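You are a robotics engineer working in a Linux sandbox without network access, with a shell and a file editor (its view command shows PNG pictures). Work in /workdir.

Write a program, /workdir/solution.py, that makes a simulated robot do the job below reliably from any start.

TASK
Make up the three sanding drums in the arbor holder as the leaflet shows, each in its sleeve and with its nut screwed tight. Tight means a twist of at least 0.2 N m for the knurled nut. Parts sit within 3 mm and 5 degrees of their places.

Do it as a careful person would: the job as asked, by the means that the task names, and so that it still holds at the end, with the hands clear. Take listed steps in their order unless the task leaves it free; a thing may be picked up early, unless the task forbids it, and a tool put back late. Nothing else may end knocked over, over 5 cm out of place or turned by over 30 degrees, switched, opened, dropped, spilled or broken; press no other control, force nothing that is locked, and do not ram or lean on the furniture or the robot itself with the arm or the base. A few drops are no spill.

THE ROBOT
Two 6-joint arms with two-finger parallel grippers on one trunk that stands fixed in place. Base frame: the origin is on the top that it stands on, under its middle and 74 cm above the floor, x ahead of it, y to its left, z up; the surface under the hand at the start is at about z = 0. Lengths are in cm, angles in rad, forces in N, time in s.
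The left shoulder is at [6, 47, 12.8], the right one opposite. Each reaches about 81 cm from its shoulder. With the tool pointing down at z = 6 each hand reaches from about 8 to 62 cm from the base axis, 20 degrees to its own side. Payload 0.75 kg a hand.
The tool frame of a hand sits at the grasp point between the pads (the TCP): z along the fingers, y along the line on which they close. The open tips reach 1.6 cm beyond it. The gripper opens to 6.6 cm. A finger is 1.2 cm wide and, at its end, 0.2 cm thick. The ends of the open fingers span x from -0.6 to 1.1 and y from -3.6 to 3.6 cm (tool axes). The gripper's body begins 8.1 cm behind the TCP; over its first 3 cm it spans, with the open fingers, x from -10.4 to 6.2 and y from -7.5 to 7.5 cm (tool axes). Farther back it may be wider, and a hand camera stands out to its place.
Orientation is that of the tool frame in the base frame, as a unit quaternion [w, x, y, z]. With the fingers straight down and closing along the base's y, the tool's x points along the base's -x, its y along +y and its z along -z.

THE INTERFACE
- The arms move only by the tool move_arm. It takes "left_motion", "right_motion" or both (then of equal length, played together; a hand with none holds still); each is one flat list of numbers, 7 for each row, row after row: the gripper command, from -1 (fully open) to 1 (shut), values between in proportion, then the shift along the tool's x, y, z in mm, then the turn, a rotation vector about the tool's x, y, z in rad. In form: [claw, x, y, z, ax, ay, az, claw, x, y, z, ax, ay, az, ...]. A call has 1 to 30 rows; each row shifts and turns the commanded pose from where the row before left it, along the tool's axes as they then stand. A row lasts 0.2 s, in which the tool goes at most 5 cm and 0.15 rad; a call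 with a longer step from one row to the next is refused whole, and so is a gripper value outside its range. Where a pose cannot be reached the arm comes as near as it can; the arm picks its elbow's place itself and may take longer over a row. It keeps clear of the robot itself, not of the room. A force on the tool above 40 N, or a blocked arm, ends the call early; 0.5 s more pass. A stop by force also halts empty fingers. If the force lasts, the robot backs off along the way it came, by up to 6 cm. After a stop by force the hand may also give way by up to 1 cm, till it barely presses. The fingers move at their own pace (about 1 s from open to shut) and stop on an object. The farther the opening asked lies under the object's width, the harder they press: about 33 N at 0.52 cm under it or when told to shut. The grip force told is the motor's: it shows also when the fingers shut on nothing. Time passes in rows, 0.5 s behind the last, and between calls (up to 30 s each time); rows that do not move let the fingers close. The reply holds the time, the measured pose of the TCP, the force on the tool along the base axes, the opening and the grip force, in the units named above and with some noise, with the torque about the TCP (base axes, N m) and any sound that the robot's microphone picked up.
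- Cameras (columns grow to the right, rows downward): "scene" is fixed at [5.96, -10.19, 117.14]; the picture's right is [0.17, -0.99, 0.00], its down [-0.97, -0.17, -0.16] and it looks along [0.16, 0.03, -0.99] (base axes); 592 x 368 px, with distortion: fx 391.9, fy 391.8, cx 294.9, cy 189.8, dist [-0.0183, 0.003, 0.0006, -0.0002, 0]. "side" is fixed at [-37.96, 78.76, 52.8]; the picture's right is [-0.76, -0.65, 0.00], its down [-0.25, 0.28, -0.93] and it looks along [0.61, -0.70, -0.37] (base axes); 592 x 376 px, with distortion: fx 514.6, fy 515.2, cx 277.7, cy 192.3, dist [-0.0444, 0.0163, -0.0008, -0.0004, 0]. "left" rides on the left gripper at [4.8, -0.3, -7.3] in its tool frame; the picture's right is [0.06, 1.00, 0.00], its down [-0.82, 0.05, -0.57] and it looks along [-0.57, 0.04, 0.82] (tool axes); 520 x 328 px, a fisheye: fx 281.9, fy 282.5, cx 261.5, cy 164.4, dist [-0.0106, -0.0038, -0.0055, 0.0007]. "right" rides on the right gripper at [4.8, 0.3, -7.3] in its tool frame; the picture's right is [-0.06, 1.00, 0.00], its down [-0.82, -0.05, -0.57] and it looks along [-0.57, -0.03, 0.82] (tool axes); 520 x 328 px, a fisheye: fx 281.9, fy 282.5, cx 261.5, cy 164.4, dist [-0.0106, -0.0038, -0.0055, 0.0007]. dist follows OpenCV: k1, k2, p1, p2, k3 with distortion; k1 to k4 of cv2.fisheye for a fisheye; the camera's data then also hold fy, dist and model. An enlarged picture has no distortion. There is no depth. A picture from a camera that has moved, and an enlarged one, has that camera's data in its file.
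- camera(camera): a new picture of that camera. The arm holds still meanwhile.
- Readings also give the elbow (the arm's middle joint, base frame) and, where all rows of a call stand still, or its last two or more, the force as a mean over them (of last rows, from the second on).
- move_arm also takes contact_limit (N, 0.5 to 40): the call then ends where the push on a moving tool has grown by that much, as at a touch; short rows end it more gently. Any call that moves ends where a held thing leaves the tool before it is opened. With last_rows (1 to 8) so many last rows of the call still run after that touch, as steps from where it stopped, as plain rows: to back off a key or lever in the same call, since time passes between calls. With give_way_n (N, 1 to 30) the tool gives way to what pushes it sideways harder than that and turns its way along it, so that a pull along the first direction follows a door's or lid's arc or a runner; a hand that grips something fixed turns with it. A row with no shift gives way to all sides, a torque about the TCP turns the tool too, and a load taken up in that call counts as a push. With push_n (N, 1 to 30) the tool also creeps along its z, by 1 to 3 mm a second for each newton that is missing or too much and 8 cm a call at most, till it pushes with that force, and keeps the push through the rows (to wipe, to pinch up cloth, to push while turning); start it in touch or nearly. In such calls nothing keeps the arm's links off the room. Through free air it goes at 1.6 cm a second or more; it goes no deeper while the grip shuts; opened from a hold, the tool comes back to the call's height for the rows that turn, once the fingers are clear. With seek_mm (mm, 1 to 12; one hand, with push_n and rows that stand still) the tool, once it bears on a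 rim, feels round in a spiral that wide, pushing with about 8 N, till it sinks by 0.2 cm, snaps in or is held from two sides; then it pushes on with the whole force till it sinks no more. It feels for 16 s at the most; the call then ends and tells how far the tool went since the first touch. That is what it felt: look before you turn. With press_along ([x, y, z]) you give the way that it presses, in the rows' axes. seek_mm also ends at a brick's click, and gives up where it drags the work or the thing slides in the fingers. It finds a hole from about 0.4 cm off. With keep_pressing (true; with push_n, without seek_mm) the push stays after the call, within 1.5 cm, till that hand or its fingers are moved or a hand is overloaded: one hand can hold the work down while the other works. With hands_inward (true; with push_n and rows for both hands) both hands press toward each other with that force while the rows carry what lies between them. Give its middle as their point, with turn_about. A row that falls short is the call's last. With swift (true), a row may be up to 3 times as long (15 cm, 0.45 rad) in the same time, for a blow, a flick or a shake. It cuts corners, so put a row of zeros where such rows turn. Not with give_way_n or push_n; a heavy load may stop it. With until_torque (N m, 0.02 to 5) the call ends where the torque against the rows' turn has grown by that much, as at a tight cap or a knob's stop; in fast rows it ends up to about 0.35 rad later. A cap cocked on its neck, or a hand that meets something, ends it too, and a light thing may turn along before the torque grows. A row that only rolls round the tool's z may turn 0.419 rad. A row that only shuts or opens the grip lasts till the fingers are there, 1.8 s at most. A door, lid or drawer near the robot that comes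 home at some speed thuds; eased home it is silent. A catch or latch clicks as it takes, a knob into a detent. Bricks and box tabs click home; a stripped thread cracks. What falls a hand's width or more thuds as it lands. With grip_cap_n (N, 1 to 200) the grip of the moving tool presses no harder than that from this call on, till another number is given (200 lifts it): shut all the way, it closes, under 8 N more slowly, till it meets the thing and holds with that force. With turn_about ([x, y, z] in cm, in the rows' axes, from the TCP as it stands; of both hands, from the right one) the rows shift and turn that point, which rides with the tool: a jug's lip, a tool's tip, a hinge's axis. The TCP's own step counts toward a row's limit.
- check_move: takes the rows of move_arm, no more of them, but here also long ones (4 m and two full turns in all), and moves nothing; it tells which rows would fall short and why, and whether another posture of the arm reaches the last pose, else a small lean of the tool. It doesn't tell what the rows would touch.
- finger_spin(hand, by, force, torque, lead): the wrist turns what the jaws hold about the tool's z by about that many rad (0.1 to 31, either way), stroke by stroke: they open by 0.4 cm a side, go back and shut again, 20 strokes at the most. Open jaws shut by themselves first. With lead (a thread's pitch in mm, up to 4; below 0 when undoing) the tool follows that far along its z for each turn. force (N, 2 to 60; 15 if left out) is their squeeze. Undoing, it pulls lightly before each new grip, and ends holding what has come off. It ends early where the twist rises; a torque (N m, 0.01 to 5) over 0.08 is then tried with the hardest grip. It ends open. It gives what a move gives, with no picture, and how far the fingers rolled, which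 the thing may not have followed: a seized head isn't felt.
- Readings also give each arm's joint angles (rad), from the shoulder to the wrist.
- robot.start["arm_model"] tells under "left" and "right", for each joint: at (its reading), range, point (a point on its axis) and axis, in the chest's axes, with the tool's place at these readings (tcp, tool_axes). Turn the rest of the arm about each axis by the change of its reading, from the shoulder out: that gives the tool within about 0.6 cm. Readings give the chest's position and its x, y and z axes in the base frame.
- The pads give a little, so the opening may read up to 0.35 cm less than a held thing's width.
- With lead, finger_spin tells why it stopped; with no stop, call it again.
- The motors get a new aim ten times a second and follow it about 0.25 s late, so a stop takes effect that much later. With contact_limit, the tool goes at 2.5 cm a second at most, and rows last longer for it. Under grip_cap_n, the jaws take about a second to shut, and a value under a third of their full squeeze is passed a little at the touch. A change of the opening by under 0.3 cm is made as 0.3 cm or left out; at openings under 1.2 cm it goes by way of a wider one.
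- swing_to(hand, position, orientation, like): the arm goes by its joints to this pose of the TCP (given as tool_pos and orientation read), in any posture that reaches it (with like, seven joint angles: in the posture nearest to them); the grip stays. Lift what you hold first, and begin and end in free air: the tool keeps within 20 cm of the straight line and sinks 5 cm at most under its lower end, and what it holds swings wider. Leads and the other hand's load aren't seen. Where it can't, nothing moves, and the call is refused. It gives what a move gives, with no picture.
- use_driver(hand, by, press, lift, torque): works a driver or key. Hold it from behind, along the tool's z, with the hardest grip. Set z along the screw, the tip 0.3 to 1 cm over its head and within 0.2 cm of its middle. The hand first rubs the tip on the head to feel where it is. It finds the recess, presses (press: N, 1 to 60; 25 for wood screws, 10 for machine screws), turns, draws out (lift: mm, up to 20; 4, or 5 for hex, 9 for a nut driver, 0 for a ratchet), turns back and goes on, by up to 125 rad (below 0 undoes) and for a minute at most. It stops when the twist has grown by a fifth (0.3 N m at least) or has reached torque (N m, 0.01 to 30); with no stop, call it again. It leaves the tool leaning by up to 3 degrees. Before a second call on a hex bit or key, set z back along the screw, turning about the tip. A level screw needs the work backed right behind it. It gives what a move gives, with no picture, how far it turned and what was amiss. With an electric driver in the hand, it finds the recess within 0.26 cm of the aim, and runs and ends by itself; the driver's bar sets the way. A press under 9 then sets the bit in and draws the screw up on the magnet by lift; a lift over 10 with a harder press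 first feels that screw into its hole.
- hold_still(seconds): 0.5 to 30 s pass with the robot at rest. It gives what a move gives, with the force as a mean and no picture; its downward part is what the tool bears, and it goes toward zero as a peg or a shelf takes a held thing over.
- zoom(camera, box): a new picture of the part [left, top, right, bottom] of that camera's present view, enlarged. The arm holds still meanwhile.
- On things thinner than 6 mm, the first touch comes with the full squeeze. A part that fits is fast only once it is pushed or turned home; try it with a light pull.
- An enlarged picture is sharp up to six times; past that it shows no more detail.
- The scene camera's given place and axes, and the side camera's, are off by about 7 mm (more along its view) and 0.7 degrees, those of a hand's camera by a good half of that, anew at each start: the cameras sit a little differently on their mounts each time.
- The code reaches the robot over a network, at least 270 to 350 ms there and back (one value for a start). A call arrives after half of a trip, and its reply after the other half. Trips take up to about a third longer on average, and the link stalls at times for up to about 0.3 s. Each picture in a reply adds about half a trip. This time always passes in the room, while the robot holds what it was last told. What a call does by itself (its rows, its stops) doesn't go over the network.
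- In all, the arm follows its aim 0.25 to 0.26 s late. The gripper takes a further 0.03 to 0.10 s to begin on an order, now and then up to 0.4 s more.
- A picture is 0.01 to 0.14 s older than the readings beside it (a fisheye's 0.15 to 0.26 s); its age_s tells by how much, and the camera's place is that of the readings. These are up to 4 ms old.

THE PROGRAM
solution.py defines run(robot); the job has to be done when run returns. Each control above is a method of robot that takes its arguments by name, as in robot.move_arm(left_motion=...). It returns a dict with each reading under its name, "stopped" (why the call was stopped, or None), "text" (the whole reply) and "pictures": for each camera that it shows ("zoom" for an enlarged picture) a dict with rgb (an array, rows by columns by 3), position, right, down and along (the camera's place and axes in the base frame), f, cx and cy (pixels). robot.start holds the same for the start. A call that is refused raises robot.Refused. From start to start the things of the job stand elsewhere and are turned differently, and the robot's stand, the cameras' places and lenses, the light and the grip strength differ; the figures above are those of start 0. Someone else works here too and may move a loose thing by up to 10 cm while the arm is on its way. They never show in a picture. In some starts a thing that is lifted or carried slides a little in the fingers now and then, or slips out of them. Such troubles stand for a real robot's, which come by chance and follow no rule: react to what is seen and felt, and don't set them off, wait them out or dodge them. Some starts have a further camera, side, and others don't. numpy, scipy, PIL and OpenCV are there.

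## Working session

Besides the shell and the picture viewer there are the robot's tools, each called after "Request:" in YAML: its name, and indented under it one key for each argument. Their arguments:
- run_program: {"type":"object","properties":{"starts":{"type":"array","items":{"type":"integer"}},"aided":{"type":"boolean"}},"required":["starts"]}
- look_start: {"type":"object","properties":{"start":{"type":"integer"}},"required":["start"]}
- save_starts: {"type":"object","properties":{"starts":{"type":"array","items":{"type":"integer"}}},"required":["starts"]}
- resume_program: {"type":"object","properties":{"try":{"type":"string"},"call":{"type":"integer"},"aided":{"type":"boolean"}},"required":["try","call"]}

Start 0 reads:
clock: 0.0
left_tool_pos: [38.11, 45.36, 24.27]
left_orientation: [-0.011, 0.0, 1.0, 0.0]
left_contact_force: [-0.4, -0.6, -0.7]
left_wrist_torque: [0.03, 0.0, 0.01]
left_finger_gap: 6.59
left_grip_force: 0.0
left_joint angles: [0.051, -0.11, 0.0, 1.649, 0.0, 1.625, 0.051]
left_elbow: [8.6, 46.9, 43.31]
right_tool_pos: [39.5, -46.97, 20.2]
right_orientation: [-0.01, -0.003, 1.0, -0.001]
right_contact_force: [0.5, 0.2, -0.4]
right_wrist_torque: [0.04, 0.01, 0.0]
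right_finger_gap: 6.59
right_grip_force: 0.1
right_joint angles: [0.002, -0.065, 0.0, 1.733, -0.002, 1.492, -0.007]
right_elbow: [10.01, -47.0, 43.09]
chest position: [0.0, -0.01, 12.79]
chest axes: [[1.0, 0.0, 0.0], [0.0, 1.0, 0.0], [0.0, 0.0, 1.0]]
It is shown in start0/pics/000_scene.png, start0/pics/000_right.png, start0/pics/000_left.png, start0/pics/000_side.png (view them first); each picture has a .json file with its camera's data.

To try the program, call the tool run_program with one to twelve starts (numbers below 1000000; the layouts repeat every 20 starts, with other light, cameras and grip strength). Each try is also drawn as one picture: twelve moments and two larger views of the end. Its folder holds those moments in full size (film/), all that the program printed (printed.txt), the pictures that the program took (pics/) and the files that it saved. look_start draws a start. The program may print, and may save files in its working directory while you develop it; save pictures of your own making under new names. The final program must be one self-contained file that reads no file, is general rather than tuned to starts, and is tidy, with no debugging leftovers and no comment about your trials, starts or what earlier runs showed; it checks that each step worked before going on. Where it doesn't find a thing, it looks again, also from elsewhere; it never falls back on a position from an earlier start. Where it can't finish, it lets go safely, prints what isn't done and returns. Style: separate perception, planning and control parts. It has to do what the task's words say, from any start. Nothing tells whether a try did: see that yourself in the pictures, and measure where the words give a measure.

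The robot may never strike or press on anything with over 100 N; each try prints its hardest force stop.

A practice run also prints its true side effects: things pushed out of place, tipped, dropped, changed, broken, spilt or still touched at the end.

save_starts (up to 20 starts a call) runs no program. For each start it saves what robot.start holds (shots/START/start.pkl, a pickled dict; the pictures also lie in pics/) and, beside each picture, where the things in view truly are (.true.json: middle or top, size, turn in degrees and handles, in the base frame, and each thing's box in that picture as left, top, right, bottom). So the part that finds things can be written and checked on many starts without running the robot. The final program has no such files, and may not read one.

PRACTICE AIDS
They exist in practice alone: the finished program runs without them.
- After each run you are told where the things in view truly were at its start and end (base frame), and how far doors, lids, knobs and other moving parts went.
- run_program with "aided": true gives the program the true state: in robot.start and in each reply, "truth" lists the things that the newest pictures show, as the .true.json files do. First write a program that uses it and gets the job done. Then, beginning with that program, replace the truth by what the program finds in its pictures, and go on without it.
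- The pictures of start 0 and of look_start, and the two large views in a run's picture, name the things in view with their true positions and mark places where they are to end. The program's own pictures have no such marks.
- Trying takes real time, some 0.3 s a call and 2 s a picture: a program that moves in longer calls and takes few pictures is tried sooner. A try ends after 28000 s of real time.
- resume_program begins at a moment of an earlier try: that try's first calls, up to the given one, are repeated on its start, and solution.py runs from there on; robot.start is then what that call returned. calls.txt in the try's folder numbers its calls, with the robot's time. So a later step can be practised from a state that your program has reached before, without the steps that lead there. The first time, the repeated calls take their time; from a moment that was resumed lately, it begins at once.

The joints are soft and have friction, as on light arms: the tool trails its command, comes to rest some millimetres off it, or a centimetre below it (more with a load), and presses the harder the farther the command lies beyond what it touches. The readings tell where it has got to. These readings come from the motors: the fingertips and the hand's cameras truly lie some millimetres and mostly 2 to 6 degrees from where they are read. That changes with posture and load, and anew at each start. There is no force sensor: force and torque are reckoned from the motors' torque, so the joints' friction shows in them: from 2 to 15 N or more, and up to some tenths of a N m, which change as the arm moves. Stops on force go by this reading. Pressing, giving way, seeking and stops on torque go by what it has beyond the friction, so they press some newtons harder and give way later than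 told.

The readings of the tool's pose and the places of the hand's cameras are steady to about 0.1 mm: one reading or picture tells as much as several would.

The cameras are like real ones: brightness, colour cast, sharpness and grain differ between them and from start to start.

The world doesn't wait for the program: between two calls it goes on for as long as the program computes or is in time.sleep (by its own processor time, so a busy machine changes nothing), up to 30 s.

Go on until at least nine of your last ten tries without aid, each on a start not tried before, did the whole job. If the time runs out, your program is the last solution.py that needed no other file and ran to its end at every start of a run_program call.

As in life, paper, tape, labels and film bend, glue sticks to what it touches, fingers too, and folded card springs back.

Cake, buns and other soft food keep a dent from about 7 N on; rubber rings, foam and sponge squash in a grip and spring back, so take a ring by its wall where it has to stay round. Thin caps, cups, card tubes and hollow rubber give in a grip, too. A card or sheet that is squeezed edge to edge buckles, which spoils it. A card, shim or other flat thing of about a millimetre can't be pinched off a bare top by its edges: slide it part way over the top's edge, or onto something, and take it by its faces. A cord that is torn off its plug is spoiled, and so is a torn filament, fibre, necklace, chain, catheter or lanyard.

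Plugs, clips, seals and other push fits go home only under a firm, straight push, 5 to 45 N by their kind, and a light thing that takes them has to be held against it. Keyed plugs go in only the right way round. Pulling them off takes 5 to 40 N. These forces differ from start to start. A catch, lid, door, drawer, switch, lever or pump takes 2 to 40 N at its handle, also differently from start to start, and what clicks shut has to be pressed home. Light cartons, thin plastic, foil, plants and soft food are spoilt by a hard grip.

```bash
cd /workdir; ls -laR . | head -50; cat start0/pics/*.json; nproc; python3 -V; pip list 2>/dev/null
```

```text
.:
total 16
drwxr-xr-x  4 agent agent 4096 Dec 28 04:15 .
drwxr-xr-x 22 root  root  4096 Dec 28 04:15 ..
drwxr-xr-x  2 agent agent 4096 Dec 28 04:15 pics
drwxr-xr-x  3 agent agent 4096 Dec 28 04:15 start0

./pics:
total 8
drwxr-xr-x 2 agent agent 4096 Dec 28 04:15 .
drwxr-xr-x 4 agent agent 4096 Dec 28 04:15 ..

./start0:
total 12
drwxr-xr-x 3 agent agent 4096 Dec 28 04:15 .
drwxr-xr-x 4 agent agent 4096 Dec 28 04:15 ..
drwxr-xr-x 2 agent agent 4096 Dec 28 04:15 pics

./start0/pics:
total 1100
drwxr-xr-x 2 agent agent   4096 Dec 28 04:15 .
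drwxr-xr-x 3 agent agent   4096 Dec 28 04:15 ..
-rw-r--r-- 1 agent agent    272 Jan  1  1970 000_left.json
-rw-r--r-- 1 agent agent 248199 Jan  1  1970 000_left.png
-rw-r--r-- 1 agent agent    273 Jan  1  1970 000_right.json
-rw-r--r-- 1 agent agent 191927 Jan  1  1970 000_right.png
-rw-r--r-- 1 agent agent    271 Jan  1  1970 000_scene.json
-rw-r--r-- 1 agent agent 317217 Jan  1  1970 000_scene.png
-rw-r--r-- 1 agent agent    273 Jan  1  1970 000_side.json
-rw-r--r-- 1 agent agent 336961 Jan  1  1970 000_side.png
{"position": [33.47, 45.05, 31.67], "right": [-0.0582, 0.9983, 0.0013], "down": [0.829, 0.0476, 0.5572], "along": [0.5562, 0.0335, -0.8303], "f": 281.9, "cx": 261.5, "cy": 164.4, "fy": 282.5, "dist": [-0.0106, -0.0038, -0.0055, 0.0007], "model": "fisheye", "age_s": 0.223}{"position": [34.84, -46.74, 27.63], "right": [0.054, 0.9985, -0.0034], "down": [0.8285, -0.043, 0.5583], "along": [0.5573, -0.033, -0.8297], "f": 281.9, "cx": 261.5, "cy": 164.4, "fy": 282.5, "dist": [-0.0106, -0.0038, -0.0055, 0.0007], "model": "fisheye", "age_s": 0.157}{"position": [5.96, -10.19, 117.14], "right": [0.1702, -0.9854, 0.0], "down": [-0.972, -0.1679, -0.1644], "along": [0.162, 0.028, -0.9864], "f": 391.9, "cx": 294.9, "cy": 189.8, "fy": 391.8, "dist": [-0.0183, 0.003, 0.0006, -0.0002, 0], "model": "radial", "age_s": 0.081}{"position": [-37.96, 78.76, 52.8], "right": [-0.756, -0.6546, 0.0], "down": [-0.2452, 0.2831, -0.9272], "along": [0.6069, -0.701, -0.3745], "f": 514.6, "cx": 277.7, "cy": 192.3, "fy": 515.2, "dist": [-0.0444, 0.0163, -0.0008, -0.0004, 0], "model": "radial", "age_s": 0.09}2
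Python 3.13.15
```

View /workdir/start0/pics/000_scene.png

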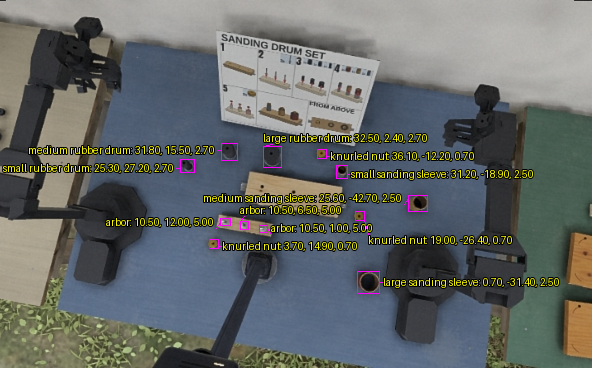

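View /workdir/start0/pics/000_right.png

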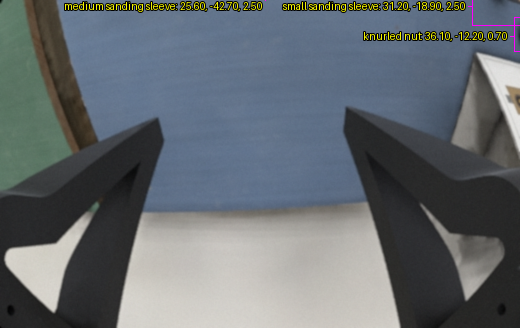

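View /workdir/start0/pics/000_left.png

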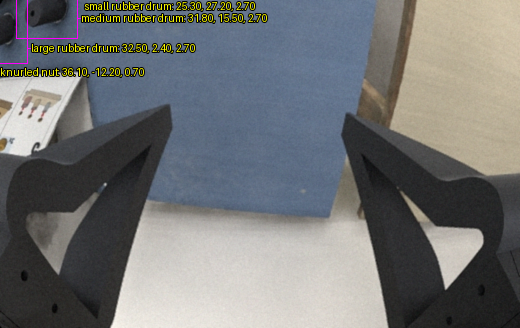

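View /workdir/start0/pics/000_side.png

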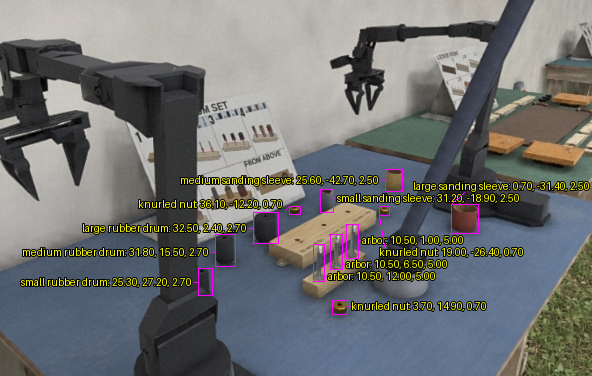

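Request:
save_starts:
  starts: [0,1,2,3,4,5,6,7,8,9,10,11,12,13,14,15,16,17,18,19]

```text
shots/0: start.pkl, pics/000_scene.true.json, pics/000_right.true.json, pics/000_left.true.json, pics/000_side.true.json
shots/1: start.pkl, pics/000_scene.true.json, pics/000_right.true.json, pics/000_left.true.json, pics/000_side.true.json
shots/2: start.pkl, pics/000_scene.true.json, pics/000_right.true.json, pics/000_left.true.json, pics/000_side.true.json
shots/3: start.pkl, pics/000_scene.true.json, pics/000_right.true.json, pics/000_left.true.json, pics/000_side.true.json
shots/4: start.pkl, pics/000_scene.true.json, pics/000_right.true.json, pics/000_left.true.json, pics/000_side.true.json
shots/5: start.pkl, pics/000_scene.true.json, pics/000_right.true.json, pics/000_left.true.json, pics/000_side.true.json
shots/6: start.pkl, pics/000_scene.true.json, pics/000_right.true.json, pics/000_left.true.json, pics/000_side.true.json
shots/7: start.pkl, pics/000_scene.true.json, pics/000_right.true.json, pics/000_left.true.json, pics/000_side.true.json
shots/8: start.pkl, pics/000_scene.true.json, pics/000_right.true.json, pics/000_left.true.json, pics/000_side.true.json
shots/9: start.pkl, pics/000_scene.true.json, pics/000_right.true.json, pics/000_left.true.json, pics/000_side.true.json
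shots/10: start.pkl, pics/000_scene.true.json, pics/000_right.true.json, pics/000_left.true.json, pics/000_side.true.json
shots/11: start.pkl, pics/000_scene.true.json, pics/000_right.true.json, pics/000_left.true.json, pics/000_side.true.json
shots/12: start.pkl, pics/000_scene.true.json, pics/000_right.true.json, pics/000_left.true.json, pics/000_side.true.json
shots/13: start.pkl, pics/000_scene.true.json, pics/000_right.true.json, pics/000_left.true.json, pics/000_side.true.json
shots/14: start.pkl, pics/000_scene.true.json, pics/000_right.true.json, pics/000_left.true.json, pics/000_side.true.json
shots/15: start.pkl, pics/000_scene.true.json, pics/000_right.true.json, pics/000_left.true.json, pics/000_side.true.json
shots/16: start.pkl, pics/000_scene.true.json, pics/000_right.true.json, pics/000_left.true.json, pics/000_side.true.json
shots/17: start.pkl, pics/000_scene.true.json, pics/000_right.true.json, pics/000_left.true.json, pics/000_side.true.json
shots/18: start.pkl, pics/000_scene.true.json, pics/000_right.true.json, pics/000_left.true.json, pics/000_side.true.json
shots/19: start.pkl, pics/000_scene.true.json, pics/000_right.true.json, pics/000_left.true.json, pics/000_side.true.json
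```

```bash
cd /workdir; cat > solution.py <<'EOF'
import pickle, numpy as np
from PIL import Image
def run(robot):
    s = robot.start
    print({k: v for k, v in s.items() if k not in ('pictures',)})
    for i, box in enumerate([[205,20,390,145],[210,25,300,90],[290,40,385,105],[210,80,300,135],[290,90,380,145],[205,160,355,255],[210,205,280,250]]):
        r = robot.zoom(camera='scene', box=box)
        p = r['pictures']['zoom']
        print({k: v for k, v in p.items() if k != 'rgb'}, p['rgb'].shape)
        Image.fromarray(p['rgb']).save(f'z{i}.png')
    for i, box in enumerate([[120,85,320,240],[260,190,400,320],[190,200,290,300], [280,160,490,240]]):
        r = robot.zoom(camera='side', box=box)
        p = r['pictures']['zoom']
        Image.fromarray(p['rgb']).save(f's{i}.png')
    print(r['text'])
EOF
```

```text
(no output)
```

Request:
run_program:
  starts: [0]
  aided: true

```text
start 0: the program ran to its end; ended at 7 s after 11 calls; force stops 0; side effects: none; picture: runs/002_start0/film.png
truly, at the start (base frame, cm): arbor middle [10.5, 12.0, 5.0], turned -90.0 degrees; small rubber drum middle [25.3, 27.2, 2.7], turned 121.0 degrees; small sanding sleeve middle [31.2, -18.9, 2.5], turned 125.0 degrees; arbor middle [10.5, 6.5, 5.0], turned -73.0 degrees; medium rubber drum middle [31.8, 15.5, 2.7], turned -100.0 degrees; medium sanding sleeve middle [25.6, -42.7, 2.5], turned -9.0 degrees; arbor middle [10.5, 1.0, 5.0], turned -56.0 degrees; large rubber drum middle [32.5, 2.4, 2.7], turned 78.0 degrees; large sanding sleeve middle [0.7, -31.4, 2.5], turned 122.0 degrees; knurled nut middle [3.7, 14.9, 0.7], turned -139.0 degrees; knurled nut middle [36.1, -12.2, 0.7], turned 58.0 degrees; knurled nut middle [19.0, -26.4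, 0.7], turned 21.0 degrees
truly, at the end (base frame, cm): arbor middle [10.5, 12.0, 5.0], turned -90.0 degrees; small rubber drum middle [25.3, 27.2, 2.7], turned 121.0 degrees; small sanding sleeve middle [31.2, -18.9, 2.5], turned 125.0 degrees; arbor middle [10.5, 6.5, 5.0], turned -73.0 degrees; medium rubber drum middle [31.8, 15.5, 2.7], turned -100.0 degrees; medium sanding sleeve middle [25.6, -42.7, 2.5], turned -9.0 degrees; arbor middle [10.5, 1.0, 5.0], turned -56.0 degrees; large rubber drum middle [32.5, 2.4, 2.7], turned 78.0 degrees; large sanding sleeve middle [0.7, -31.4, 2.5], turned 122.0 degrees; knurled nut middle [3.7, 14.9, 0.7], turned -139.0 degrees; knurled nut middle [36.1, -12.2, 0.7], turned 58.0 degrees; knurled nut middle [19.0, -26.4, 0.7], turned 21.0 degrees
0.0, 1.73364, -0.00175, 1.49243, -0.00628], 'range': [[-3.05433, 3.05433], [-1.81514, 1.22173], [0.0, 0.0], [0.03491, 3.10669], [-3.05433, 3.05433], [-1.8326, 2.19911], [-3.05433, 3.05433]], 'point': [[6.0, -47.0, -4.8], [6.0, -47.0, 0.0], [6.0, -47.0, 0.0], [10.03, -46.99, 30.32], [29.93, -46.95, 28.35], [39.88, -46.93, 27.36], [39.66, -46.95, 16.89]], 'axis': [[0.0, 0.0, 1.0], [-0.0019, 1.0, 0.0], [0.0, 0.0, 0.0], [-0.0019, 1.0, 0.0], [0.9951, 0.0019, -0.0987], [-0.0021, 1.0, -0.0018], [-0.0205, -0.0019, -0.9998]], 'slides': [False, False, False, False, False, False, False], 'tcp': [39.48, -46.97, 7.39], 'tool_axes': [[-0.9998, -0.0076, 0.0197], [-0.0076, 1.0, -0.0017], [-0.0197, -0.0019, -0.9998]]}}}
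{'position': array([  5.96, -10.19, 117.14]), 'right': array([ 0.1702, -0.9854,  0.    ]), 'down': array([-0.972 , -0.1679, -0.1644]), 'along': array([ 0.162 ,  0.028 , -0.9864]), 'f': 1161.8, 'cx': 288.0, 'cy': 506.0, 'age_s': 0.091} (373, 592, 3)
{'position': array([  5.96, -10.19, 117.14]), 'right': array([ 0.1702, -0.9854,  0.    ]), 'down': array([-0.972 , -0.1679, -0.1644]), 'along': array([ 0.162 ,  0.028 , -0.9864]), 'f': 2228.1, 'cx': 523.5, 'cy': 941.7, 'age_s': 0.087} (373, 592, 3)
{'position': array([  5.96, -10.19, 117.14]), 'right': array([ 0.1702, -0.9854,  0.    ]), 'down': array([-0.972 , -0.1679, -0.1644]), 'along': array([ 0.162 ,  0.028 , -0.9864]), 'f': 2230.9, 'cx': 52.3, 'cy': 856.5, 'age_s': 0.094} (373, 592, 3)
{'position': array([  5.96, -10.19, 117.14]), 'right': array([ 0.1702, -0.9854,  0.    ]), 'down': array([-0.972 , -0.1679, -0.1644]), 'along': array([ 0.162 ,  0.028 , -0.9864]), 'f': 2571.8, 'cx': 558.1, 'cy': 727.8, 'age_s': 0.08} (373, 592, 3)
{'position': array([  5.96, -10.19, 117.14]), 'right': array([ 0.1702, -0.9854,  0.    ]), 'down': array([-0.972 , -0.1679, -0.1644]), 'along': array([ 0.162 ,  0.028 , -0.9864]), 'f': 2571.8, 'cx': 32.0, 'cy': 662.0, 'age_s': 0.076} (373, 592, 3)
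{'position': array([  5.96, -10.19, 117.14]), 'right': array([ 0.1702, -0.9854,  0.    ]), 'down': array([-0.972 , -0.1679, -0.1644]), 'along': array([ 0.162 ,  0.028 , -0.9864]), 'f': 1537.9, 'cx': 354.4, 'cy': 117.2, 'age_s': 0.096} (373, 592, 3)
{'position': array([  5.96, -10.19, 117.14]), 'right': array([ 0.1702, -0.9854,  0.    ]), 'down': array([-0.972 , -0.1679, -0.1644]), 'along': array([ 0.162 ,  0.028 , -0.9864]), 'f': 3245.7, 'cx': 709.7, 'cy': -125.9, 'age_s': 0.079} (373, 592, 3)
2.80 times; it has an f, cx and cy of its own
```

```bash
cd /workdir; ls runs/002_start0 runs/002_start0/*/; cat runs/002_start0/printed.txt | cut -c1-6000; cat runs/002_start0/calls.txt; cat shots/0/pics/000_scene.true.json
```

```text
runs/002_start0:
calls.txt
film
film.png
pics
printed.txt
s0.png
s1.png
s2.png
s3.png
solution.py
z0.png
z1.png
z2.png
z3.png
z4.png
z5.png
z6.png

runs/002_start0/film/:
00_0s.png
01_0s.png
02_0s.png
03_5s.png
04_5s.png
05_5s.png
06_5s.png
07_5s.png
08_5s.png
09_7s.png
10_7s.png
11_7s.png

runs/002_start0/pics/:
000_left.json
000_left.png
000_right.json
000_right.png
000_scene.json
000_scene.png
000_side.json
000_side.png
001_zoom.json
001_zoom.png
002_zoom.json
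002_zoom.png
003_zoom.json
003_zoom.png
004_zoom.json
004_zoom.png
005_zoom.json
005_zoom.png
006_zoom.json
006_zoom.png
007_zoom.json
007_zoom.png
008_zoom.json
008_zoom.png
009_zoom.json
009_zoom.png
011_zoom.json
011_zoom.png
012_zoom.json
012_zoom.png
{'stopped': None, 'text': 'clock: 0.0\nleft_tool_pos: [38.11, 45.36, 24.27]\nleft_orientation: [-0.011, 0.0, 1.0, 0.0]\nleft_contact_force: [-0.4, -0.6, -0.7]\nleft_wrist_torque: [0.03, 0.0, 0.01]\nleft_finger_gap: 6.59\nleft_grip_force: 0.0\nleft_joint angles: [0.051, -0.11, 0.0, 1.649, 0.0, 1.625, 0.051]\nleft_elbow: [8.6, 46.9, 43.31]\nright_tool_pos: [39.5, -46.97, 20.2]\nright_orientation: [-0.01, -0.003, 1.0, -0.001]\nright_contact_force: [0.5, 0.2, -0.4]\nright_wrist_torque: [0.04, 0.01, 0.0]\nright_finger_gap: 6.59\nright_grip_force: 0.1\nright_joint angles: [0.002, -0.065, 0.0, 1.733, -0.002, 1.492, -0.007]\nright_elbow: [10.01, -47.0, 43.09]\nchest position: [0.0, -0.01, 12.79]\nchest axes: [[1.0, 0.0, 0.0], [0.0, 1.0, 0.0], [0.0, 0.0, 1.0]]', 'clock': 0.0, 'left_tool_pos': [38.11, 45.36, 24.27], 'left_orientation': [-0.011, 0.0, 1.0, 0.0], 'left_contact_force': [-0.4, -0.6, -0.7], 'left_wrist_torque': [0.03, 0.0, 0.01], 'left_finger_gap': 6.59, 'left_grip_force': 0.0, 'left_joint angles': [0.051, -0.11, 0.0, 1.649, 0.0, 1.625, 0.051], 'left_elbow': [8.6, 46.9, 43.31], 'right_tool_pos': [39.5, -46.97, 20.2], 'right_orientation': [-0.01, -0.003, 1.0, -0.001], 'right_contact_force': [0.5, 0.2, -0.4], 'right_wrist_torque': [0.04, 0.01, 0.0], 'right_finger_gap': 6.59, 'right_grip_force': 0.1, 'right_joint angles': [0.002, -0.065, 0.0, 1.733, -0.002, 1.492, -0.007], 'right_elbow': [10.01, -47.0, 43.09], 'chest position': [0.0, -0.01, 12.79], 'chest axes': [[1.0, 0.0, 0.0], [0.0, 1.0, 0.0], [0.0, 0.0, 1.0]], 'truth':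 [{'name': 'arbor', 'centre': [10.5, 12.0, 5.0], 'size': [2.2, 2.2, 9.2], 'yaw': -90.0, 'tilt': 0, 'foot_top_z': [0.4, 9.6]}, {'name': 'small rubber drum', 'centre': [25.3, 27.2, 2.7], 'size': [3.0, 3.0, 5.3], 'yaw': 121.0, 'tilt': 0, 'foot_top_z': [0.0, 5.3]}, {'name': 'small sanding sleeve', 'centre': [31.2, -18.9, 2.5], 'size': [3.0, 3.0, 5.0], 'yaw': 125.0, 'tilt': 0, 'foot_top_z': [0.0, 5.0]}, {'name': 'arbor', 'centre': [10.5, 6.5, 5.0], 'size': [2.2, 2.2, 9.2], 'yaw': -73.0, 'tilt': 0, 'foot_top_z': [0.4, 9.6]}, {'name': 'medium rubber drum', 'centre': [31.8, 15.5, 2.7], 'size': [4.3, 4.3, 5.3], 'yaw': -100.0, 'tilt': 0, 'foot_top_z': [0.0, 5.3]}, {'name': 'medium sanding sleeve', 'centre': [25.6, -42.7, 2.5], 'size': [4.3, 4.3, 5.0], 'yaw': -9.0, 'tilt': 0, 'foot_top_z': [0.0, 5.0]}, {'name': 'arbor', 'centre': [10.5, 1.0, 5.0], 'size': [2.2, 2.2, 9.2], 'yaw': -56.0, 'tilt': 0, 'foot_top_z': [0.4, 9.6]}, {'name': 'large rubber drum', 'centre': [32.5, 2.4, 2.7], 'size': [5.5, 5.5, 5.3], 'yaw': 78.0, 'tilt': 0, 'foot_top_z': [0.0, 5.3]}, {'name': 'large sanding sleeve', 'centre': [0.7, -31.4, 2.5], 'size': [5.5, 5.5, 5.0], 'yaw': 122.0, 'tilt': 0, 'foot_top_z': [0.0, 5.0]}, {'name': 'knurled nut', 'centre': [3.7, 14.9, 0.7], 'size': [2.6, 2.6, 1.4], 'yaw': -139.0, 'tilt': 0, 'foot_top_z': [0.0, 1.4]}, {'name': 'knurled nut', 'centre': [36.1, -12.2, 0.7], 'size': [2.6, 2.6, 1.4], 'yaw': 58.0, 'tilt': 0, 'foot_top_z': [0.0, 1.4]}, {'name': 'knurled nut', 'centre': [19.0, -26.4, 0.7], 'size': [2.6, 2.6, 1.4], 'yaw': 21.0, 'tilt': 0, 'foot_top_z': [0.0, 1.4]}], 'arm_model': {'left': {'at': [0.05114, -0.11065, 0.0, 1.64986, 0.00052, 1.62455, 0.05079], 'range': [[-3.05433, 3.05433], [-1.81514, 1.22173], [0.0, 0.0], [0.03491, 3.10669], [-3.05433, 3.05433], [-1.8326, 2.19911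], [-3.05433, 3.05433]], 'point': [[6.0, 47.0, -4.8], [6.0, 47.0, 0.0], [6.0, 47.0, 0.0], [8.6, 46.87, 30.48], [28.56, 45.84, 31.11], [38.55, 45.33, 31.43], [38.32, 45.34, 20.96]], 'axis': [[0.0, 0.0, -1.0], [0.0511, 0.9987, 0.0], [0.0, 0.0, 0.0], [0.0511, 0.9987, 0.0], [-0.9982, 0.0511, -0.0317], [0.0512, 0.9987, -0.0005], [0.022, -0.0006, 0.9998]], 'slides': [False, False, False, False, False, False, False], 'tcp': [38.11, 45.35, 11.46], 'tool_axes': [[-0.9998, -0.0003, 0.0212], [-0.0003, 1.0, 0.0006], [-0.0212, 0.0006, -0.9998]]}, 'right': {'at': [0.00192, -0.06388, 0.0, 1.73364, -0.00175, 1.49243, -0.00628], 'range': [[-3.05433, 3.05433], [-1.81514, 1.22173], [0.0, 0.0], [0.03491, 3.10669], [-3.05433, 3.05433], [-1.8326, 2.19911], [-3.05433, 3.05433]], 'point': [[6.0, -47.0, -4.8], [6.0, -47.0, 0.0], [6.0, -47.0, 0.0], [10.03, -46.99, 30.32], [29.93, -46.95, 28.35], [39.88, -46.93, 27.36], [39.66, -46.95, 16.89]], 'axis': [[0.0, 0.0, 1.0], [-0.0019, 1.0, 0.0], [0.0, 0.0, 0.0], [-0.0019, 1.0, 0.0], [0.9951, 0.0019, -0.0987], [-0.0021, 1.0, -0.0018], [-0.0205, -0.0019, -0.9998]], 'slides': [False, False, False, False, False, False, False], 'tcp': [39.48, -46.97, 7.39], 'tool_axes': [[-0.9998, -0.0076, 0.0197], [-0.0076, 1.0, -0.0017], [-0.0197, -0.0019, -0.9998]]}}}
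{'position': array([  5.96, -10.19, 117.14]), 'right': array([ 0.1702, -0.9854,  0.    ]), 'down': array([-0.972 , -0.1679, -0.1644]), 'along': array([ 0.162 ,  0.028 , -0.9864]), 'f': 1161.8, 'cx': 288.0, 'cy': 506.0, 'age_s': 0.091} (373, 592, 3)
{'position': array([  5.96, -10.19, 117.14]), 'right': array([ 0.1702, -0.9854,  0.    ]), 'down': array([-0.972 , -0.1679, -0.1644]), 'along': array([ 0.162 ,  0.028 , -0.9864]), 'f': 2228.1, 'cx': 523.5, 'cy': 941.7, 'age_s': 0.087} (373, 592, 3)
{'position': array([  5.96, -10.19, 117.14]), 'right': array([ 0.1702, -0.9854,  0.    ]), 'down': array([-0.972 , -0.1679, -0.1644]), 'along': array([ 0.162 ,  0.028 , -0.9864]), 'f': 2230.9, 'cx': 52.3, 'cy': 856.5, 'age_s': 0.094} (373, 592, 3)
{'position': array([  5.96, -10.19, 117.14]), 'right': array([ 0.1702, -0.9854,  0.    ]), 'down': array([-0.972 , -0.1679, -0.1644]), 'along': array([ 0.162 ,  0.028 , -0.9864]), 'f': 2571.8, 'cx': 558.1, 'cy': 727.8, 'age_s': 0.08} (373, 592, 3)
{'position': array([  5.96, -10.19, 117.14]), 'right': array([ 0.1702, -0.9854,  0.    ]), 'down': array([-0.972 , -0.1679, -0.1644]), 'along': array([ 0.162 ,  0.028 , -0.9864]), 'f': 2571.8, 'cx': 32.0, 'cy': 662.0, 'age_s': 0.076} (373, 592, 3)
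{'position': array([  5.96, -10.19, 117.14]), 'right': array([ 0.1702, -0.9854,  0.    ]), 'down': array([-0.972 , -0.1679, -0.1644]), 'along': array([ 0.162 ,  0.028 , -0.9864]), 'f': 1537.9, 'cx': 354.4, 'cy': 117.2, 'age_s': 0.096} (373, 592, 3)
{'position': array([  5.96, -10.19, 117.14]), 'right': array([ 0.1702, -0.9854,  0.    ]), 'down': array([-0.972 , -0.1679, -0.1644]), 'along': array([ 0.162 ,  0.028 , -0.9864]), 'f': 3245.7, 'cx': 709.7, 'cy': -125.9, 'age_s': 0.079} (373, 592, 3)
2.80 times; it has an f, cx and cy of its own
1 0.2 s zoom
2 0.8 s zoom
3 1.5 s zoom
4 2.1 s zoom
5 2.7 s zoom
6 3.4 s zoom
7 4.0 s zoom
8 4.6 s zoom
9 5.3 s zoom
10 5.9 s zoom
11 6.6 s zoom
{"time_s": 0.0, "things": [{"name": "arbor", "centre": [10.5, 12.0, 5.0], "size": [2.2, 2.2, 9.2], "yaw": -90.0, "tilt": 0, "foot_top_z": [0.4, 9.6], "box": [220, 218, 230, 225]}, {"name": "small rubber drum", "centre": [25.3, 27.2, 2.7], "size": [3.0, 3.0, 5.3], "yaw": 121.0, "tilt": 0, "foot_top_z": [0.0, 5.3], "box": [180, 159, 194, 172]}, {"name": "small sanding sleeve", "centre": [31.2, -18.9, 2.5], "size": [3.0, 3.0, 5.0], "yaw": 125.0, "tilt": 0, "foot_top_z": [0.0, 5.0], "box": [336, 165, 347, 178]}, {"name": "arbor", "centre": [10.5, 6.5, 5.0], "size": [2.2, 2.2, 9.2], "yaw": -73.0, "tilt": 0, "foot_top_z": [0.4, 9.6], "box": [240, 221, 248, 229]}, {"name": "medium rubber drum", "centre": [31.8, 15.5, 2.7], "size": [4.3, 4.3, 5.3], "yaw": -100.0, "tilt": 0, "foot_top_z": [0.0, 5.3], "box": [221, 143, 237, 160]}, {"name": "medium sanding sleeve", "centre": [25.6, -42.7, 2.5], "size": [4.3, 4.3, 5.0], "yaw": -9.0, "tilt": 0, "foot_top_z": [0.0, 5.0], "box": [408, 195, 427, 211]}, {"name": "arbor", "centre": [10.5, 1.0, 5.0], "size": [2.2, 2.2, 9.2], "yaw": -56.0, "tilt": 0, "foot_top_z":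 [0.4, 9.6], "box": [259, 225, 267, 232]}, {"name": "large rubber drum", "centre": [32.5, 2.4, 2.7], "size": [5.5, 5.5, 5.3], "yaw": 78.0, "tilt": 0, "foot_top_z": [0.0, 5.3], "box": [263, 146, 281, 167]}, {"name": "large sanding sleeve", "centre": [0.7, -31.4, 2.5], "size": [5.5, 5.5, 5.0], "yaw": 122.0, "tilt": 0, "foot_top_z": [0.0, 5.0], "box": [357, 271, 379, 293]}, {"name": "knurled nut", "centre": [3.7, 14.9, 0.7], "size": [2.6, 2.6, 1.4], "yaw": -139.0, "tilt": 0, "foot_top_z": [0.0, 1.4], "box": [209, 239, 218, 248]}, {"name": "knurled nut", "centre": [36.1, -12.2, 0.7], "size": [2.6, 2.6, 1.4], "yaw": 58.0, "tilt": 0, "foot_top_z": [0.0, 1.4], "box": [317, 149, 326, 158]}, {"name": "knurled nut", "centre": [19.0, -26.4, 0.7], "size": [2.6, 2.6, 1.4], "yaw": 21.0, "tilt": 0, "foot_top_z": [0.0, 1.4], "box": [355, 211, 364, 220]}]}
```

View /workdir/runs/002_start0/z0.png

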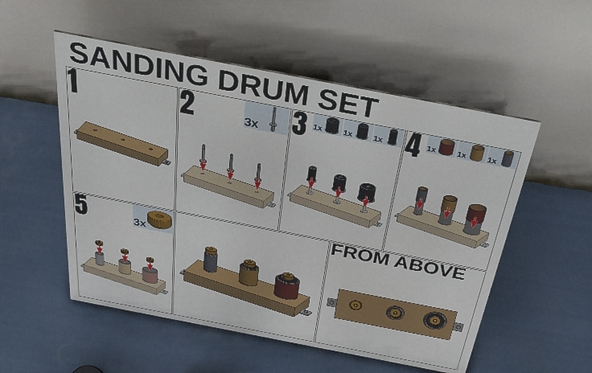

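```bash
cd /workdir; cat > mont.py <<'EOF'
import sys
from PIL import Image
def mont(files, out, cols=2, scale=1.0):
    ims=[Image.open(f).convert('RGB') if isinstance(f,str) else f for f in files]
    w=max(i.width for i in ims); h=max(i.height for i in ims)
    rows=(len(ims)+cols-1)//cols
    M=Image.new('RGB',(w*cols,h*rows))
    for k,i in enumerate(ims): M.paste(i,((k%cols)*w,(k//cols)*h))
    if scale!=1: M=M.resize((int(M.width*scale),int(M.height*scale)),Image.LANCZOS)
    M.save(out)
if __name__=='__main__':
    mont(sys.argv[4:], sys.argv[1], int(sys.argv[2]), float(sys.argv[3]))
EOF
d=runs/002_start0; python3 mont.py /tmp/a.png 2 1.3 $d/z1.png $d/z2.png $d/z3.png $d/z4.png; python3 mont.py /tmp/b.png 2 1.2 $d/z5.png $d/z6.png $d/s0.png $d/s1.png $d/s2.png $d/s3.png
```

```text
(no output)
```

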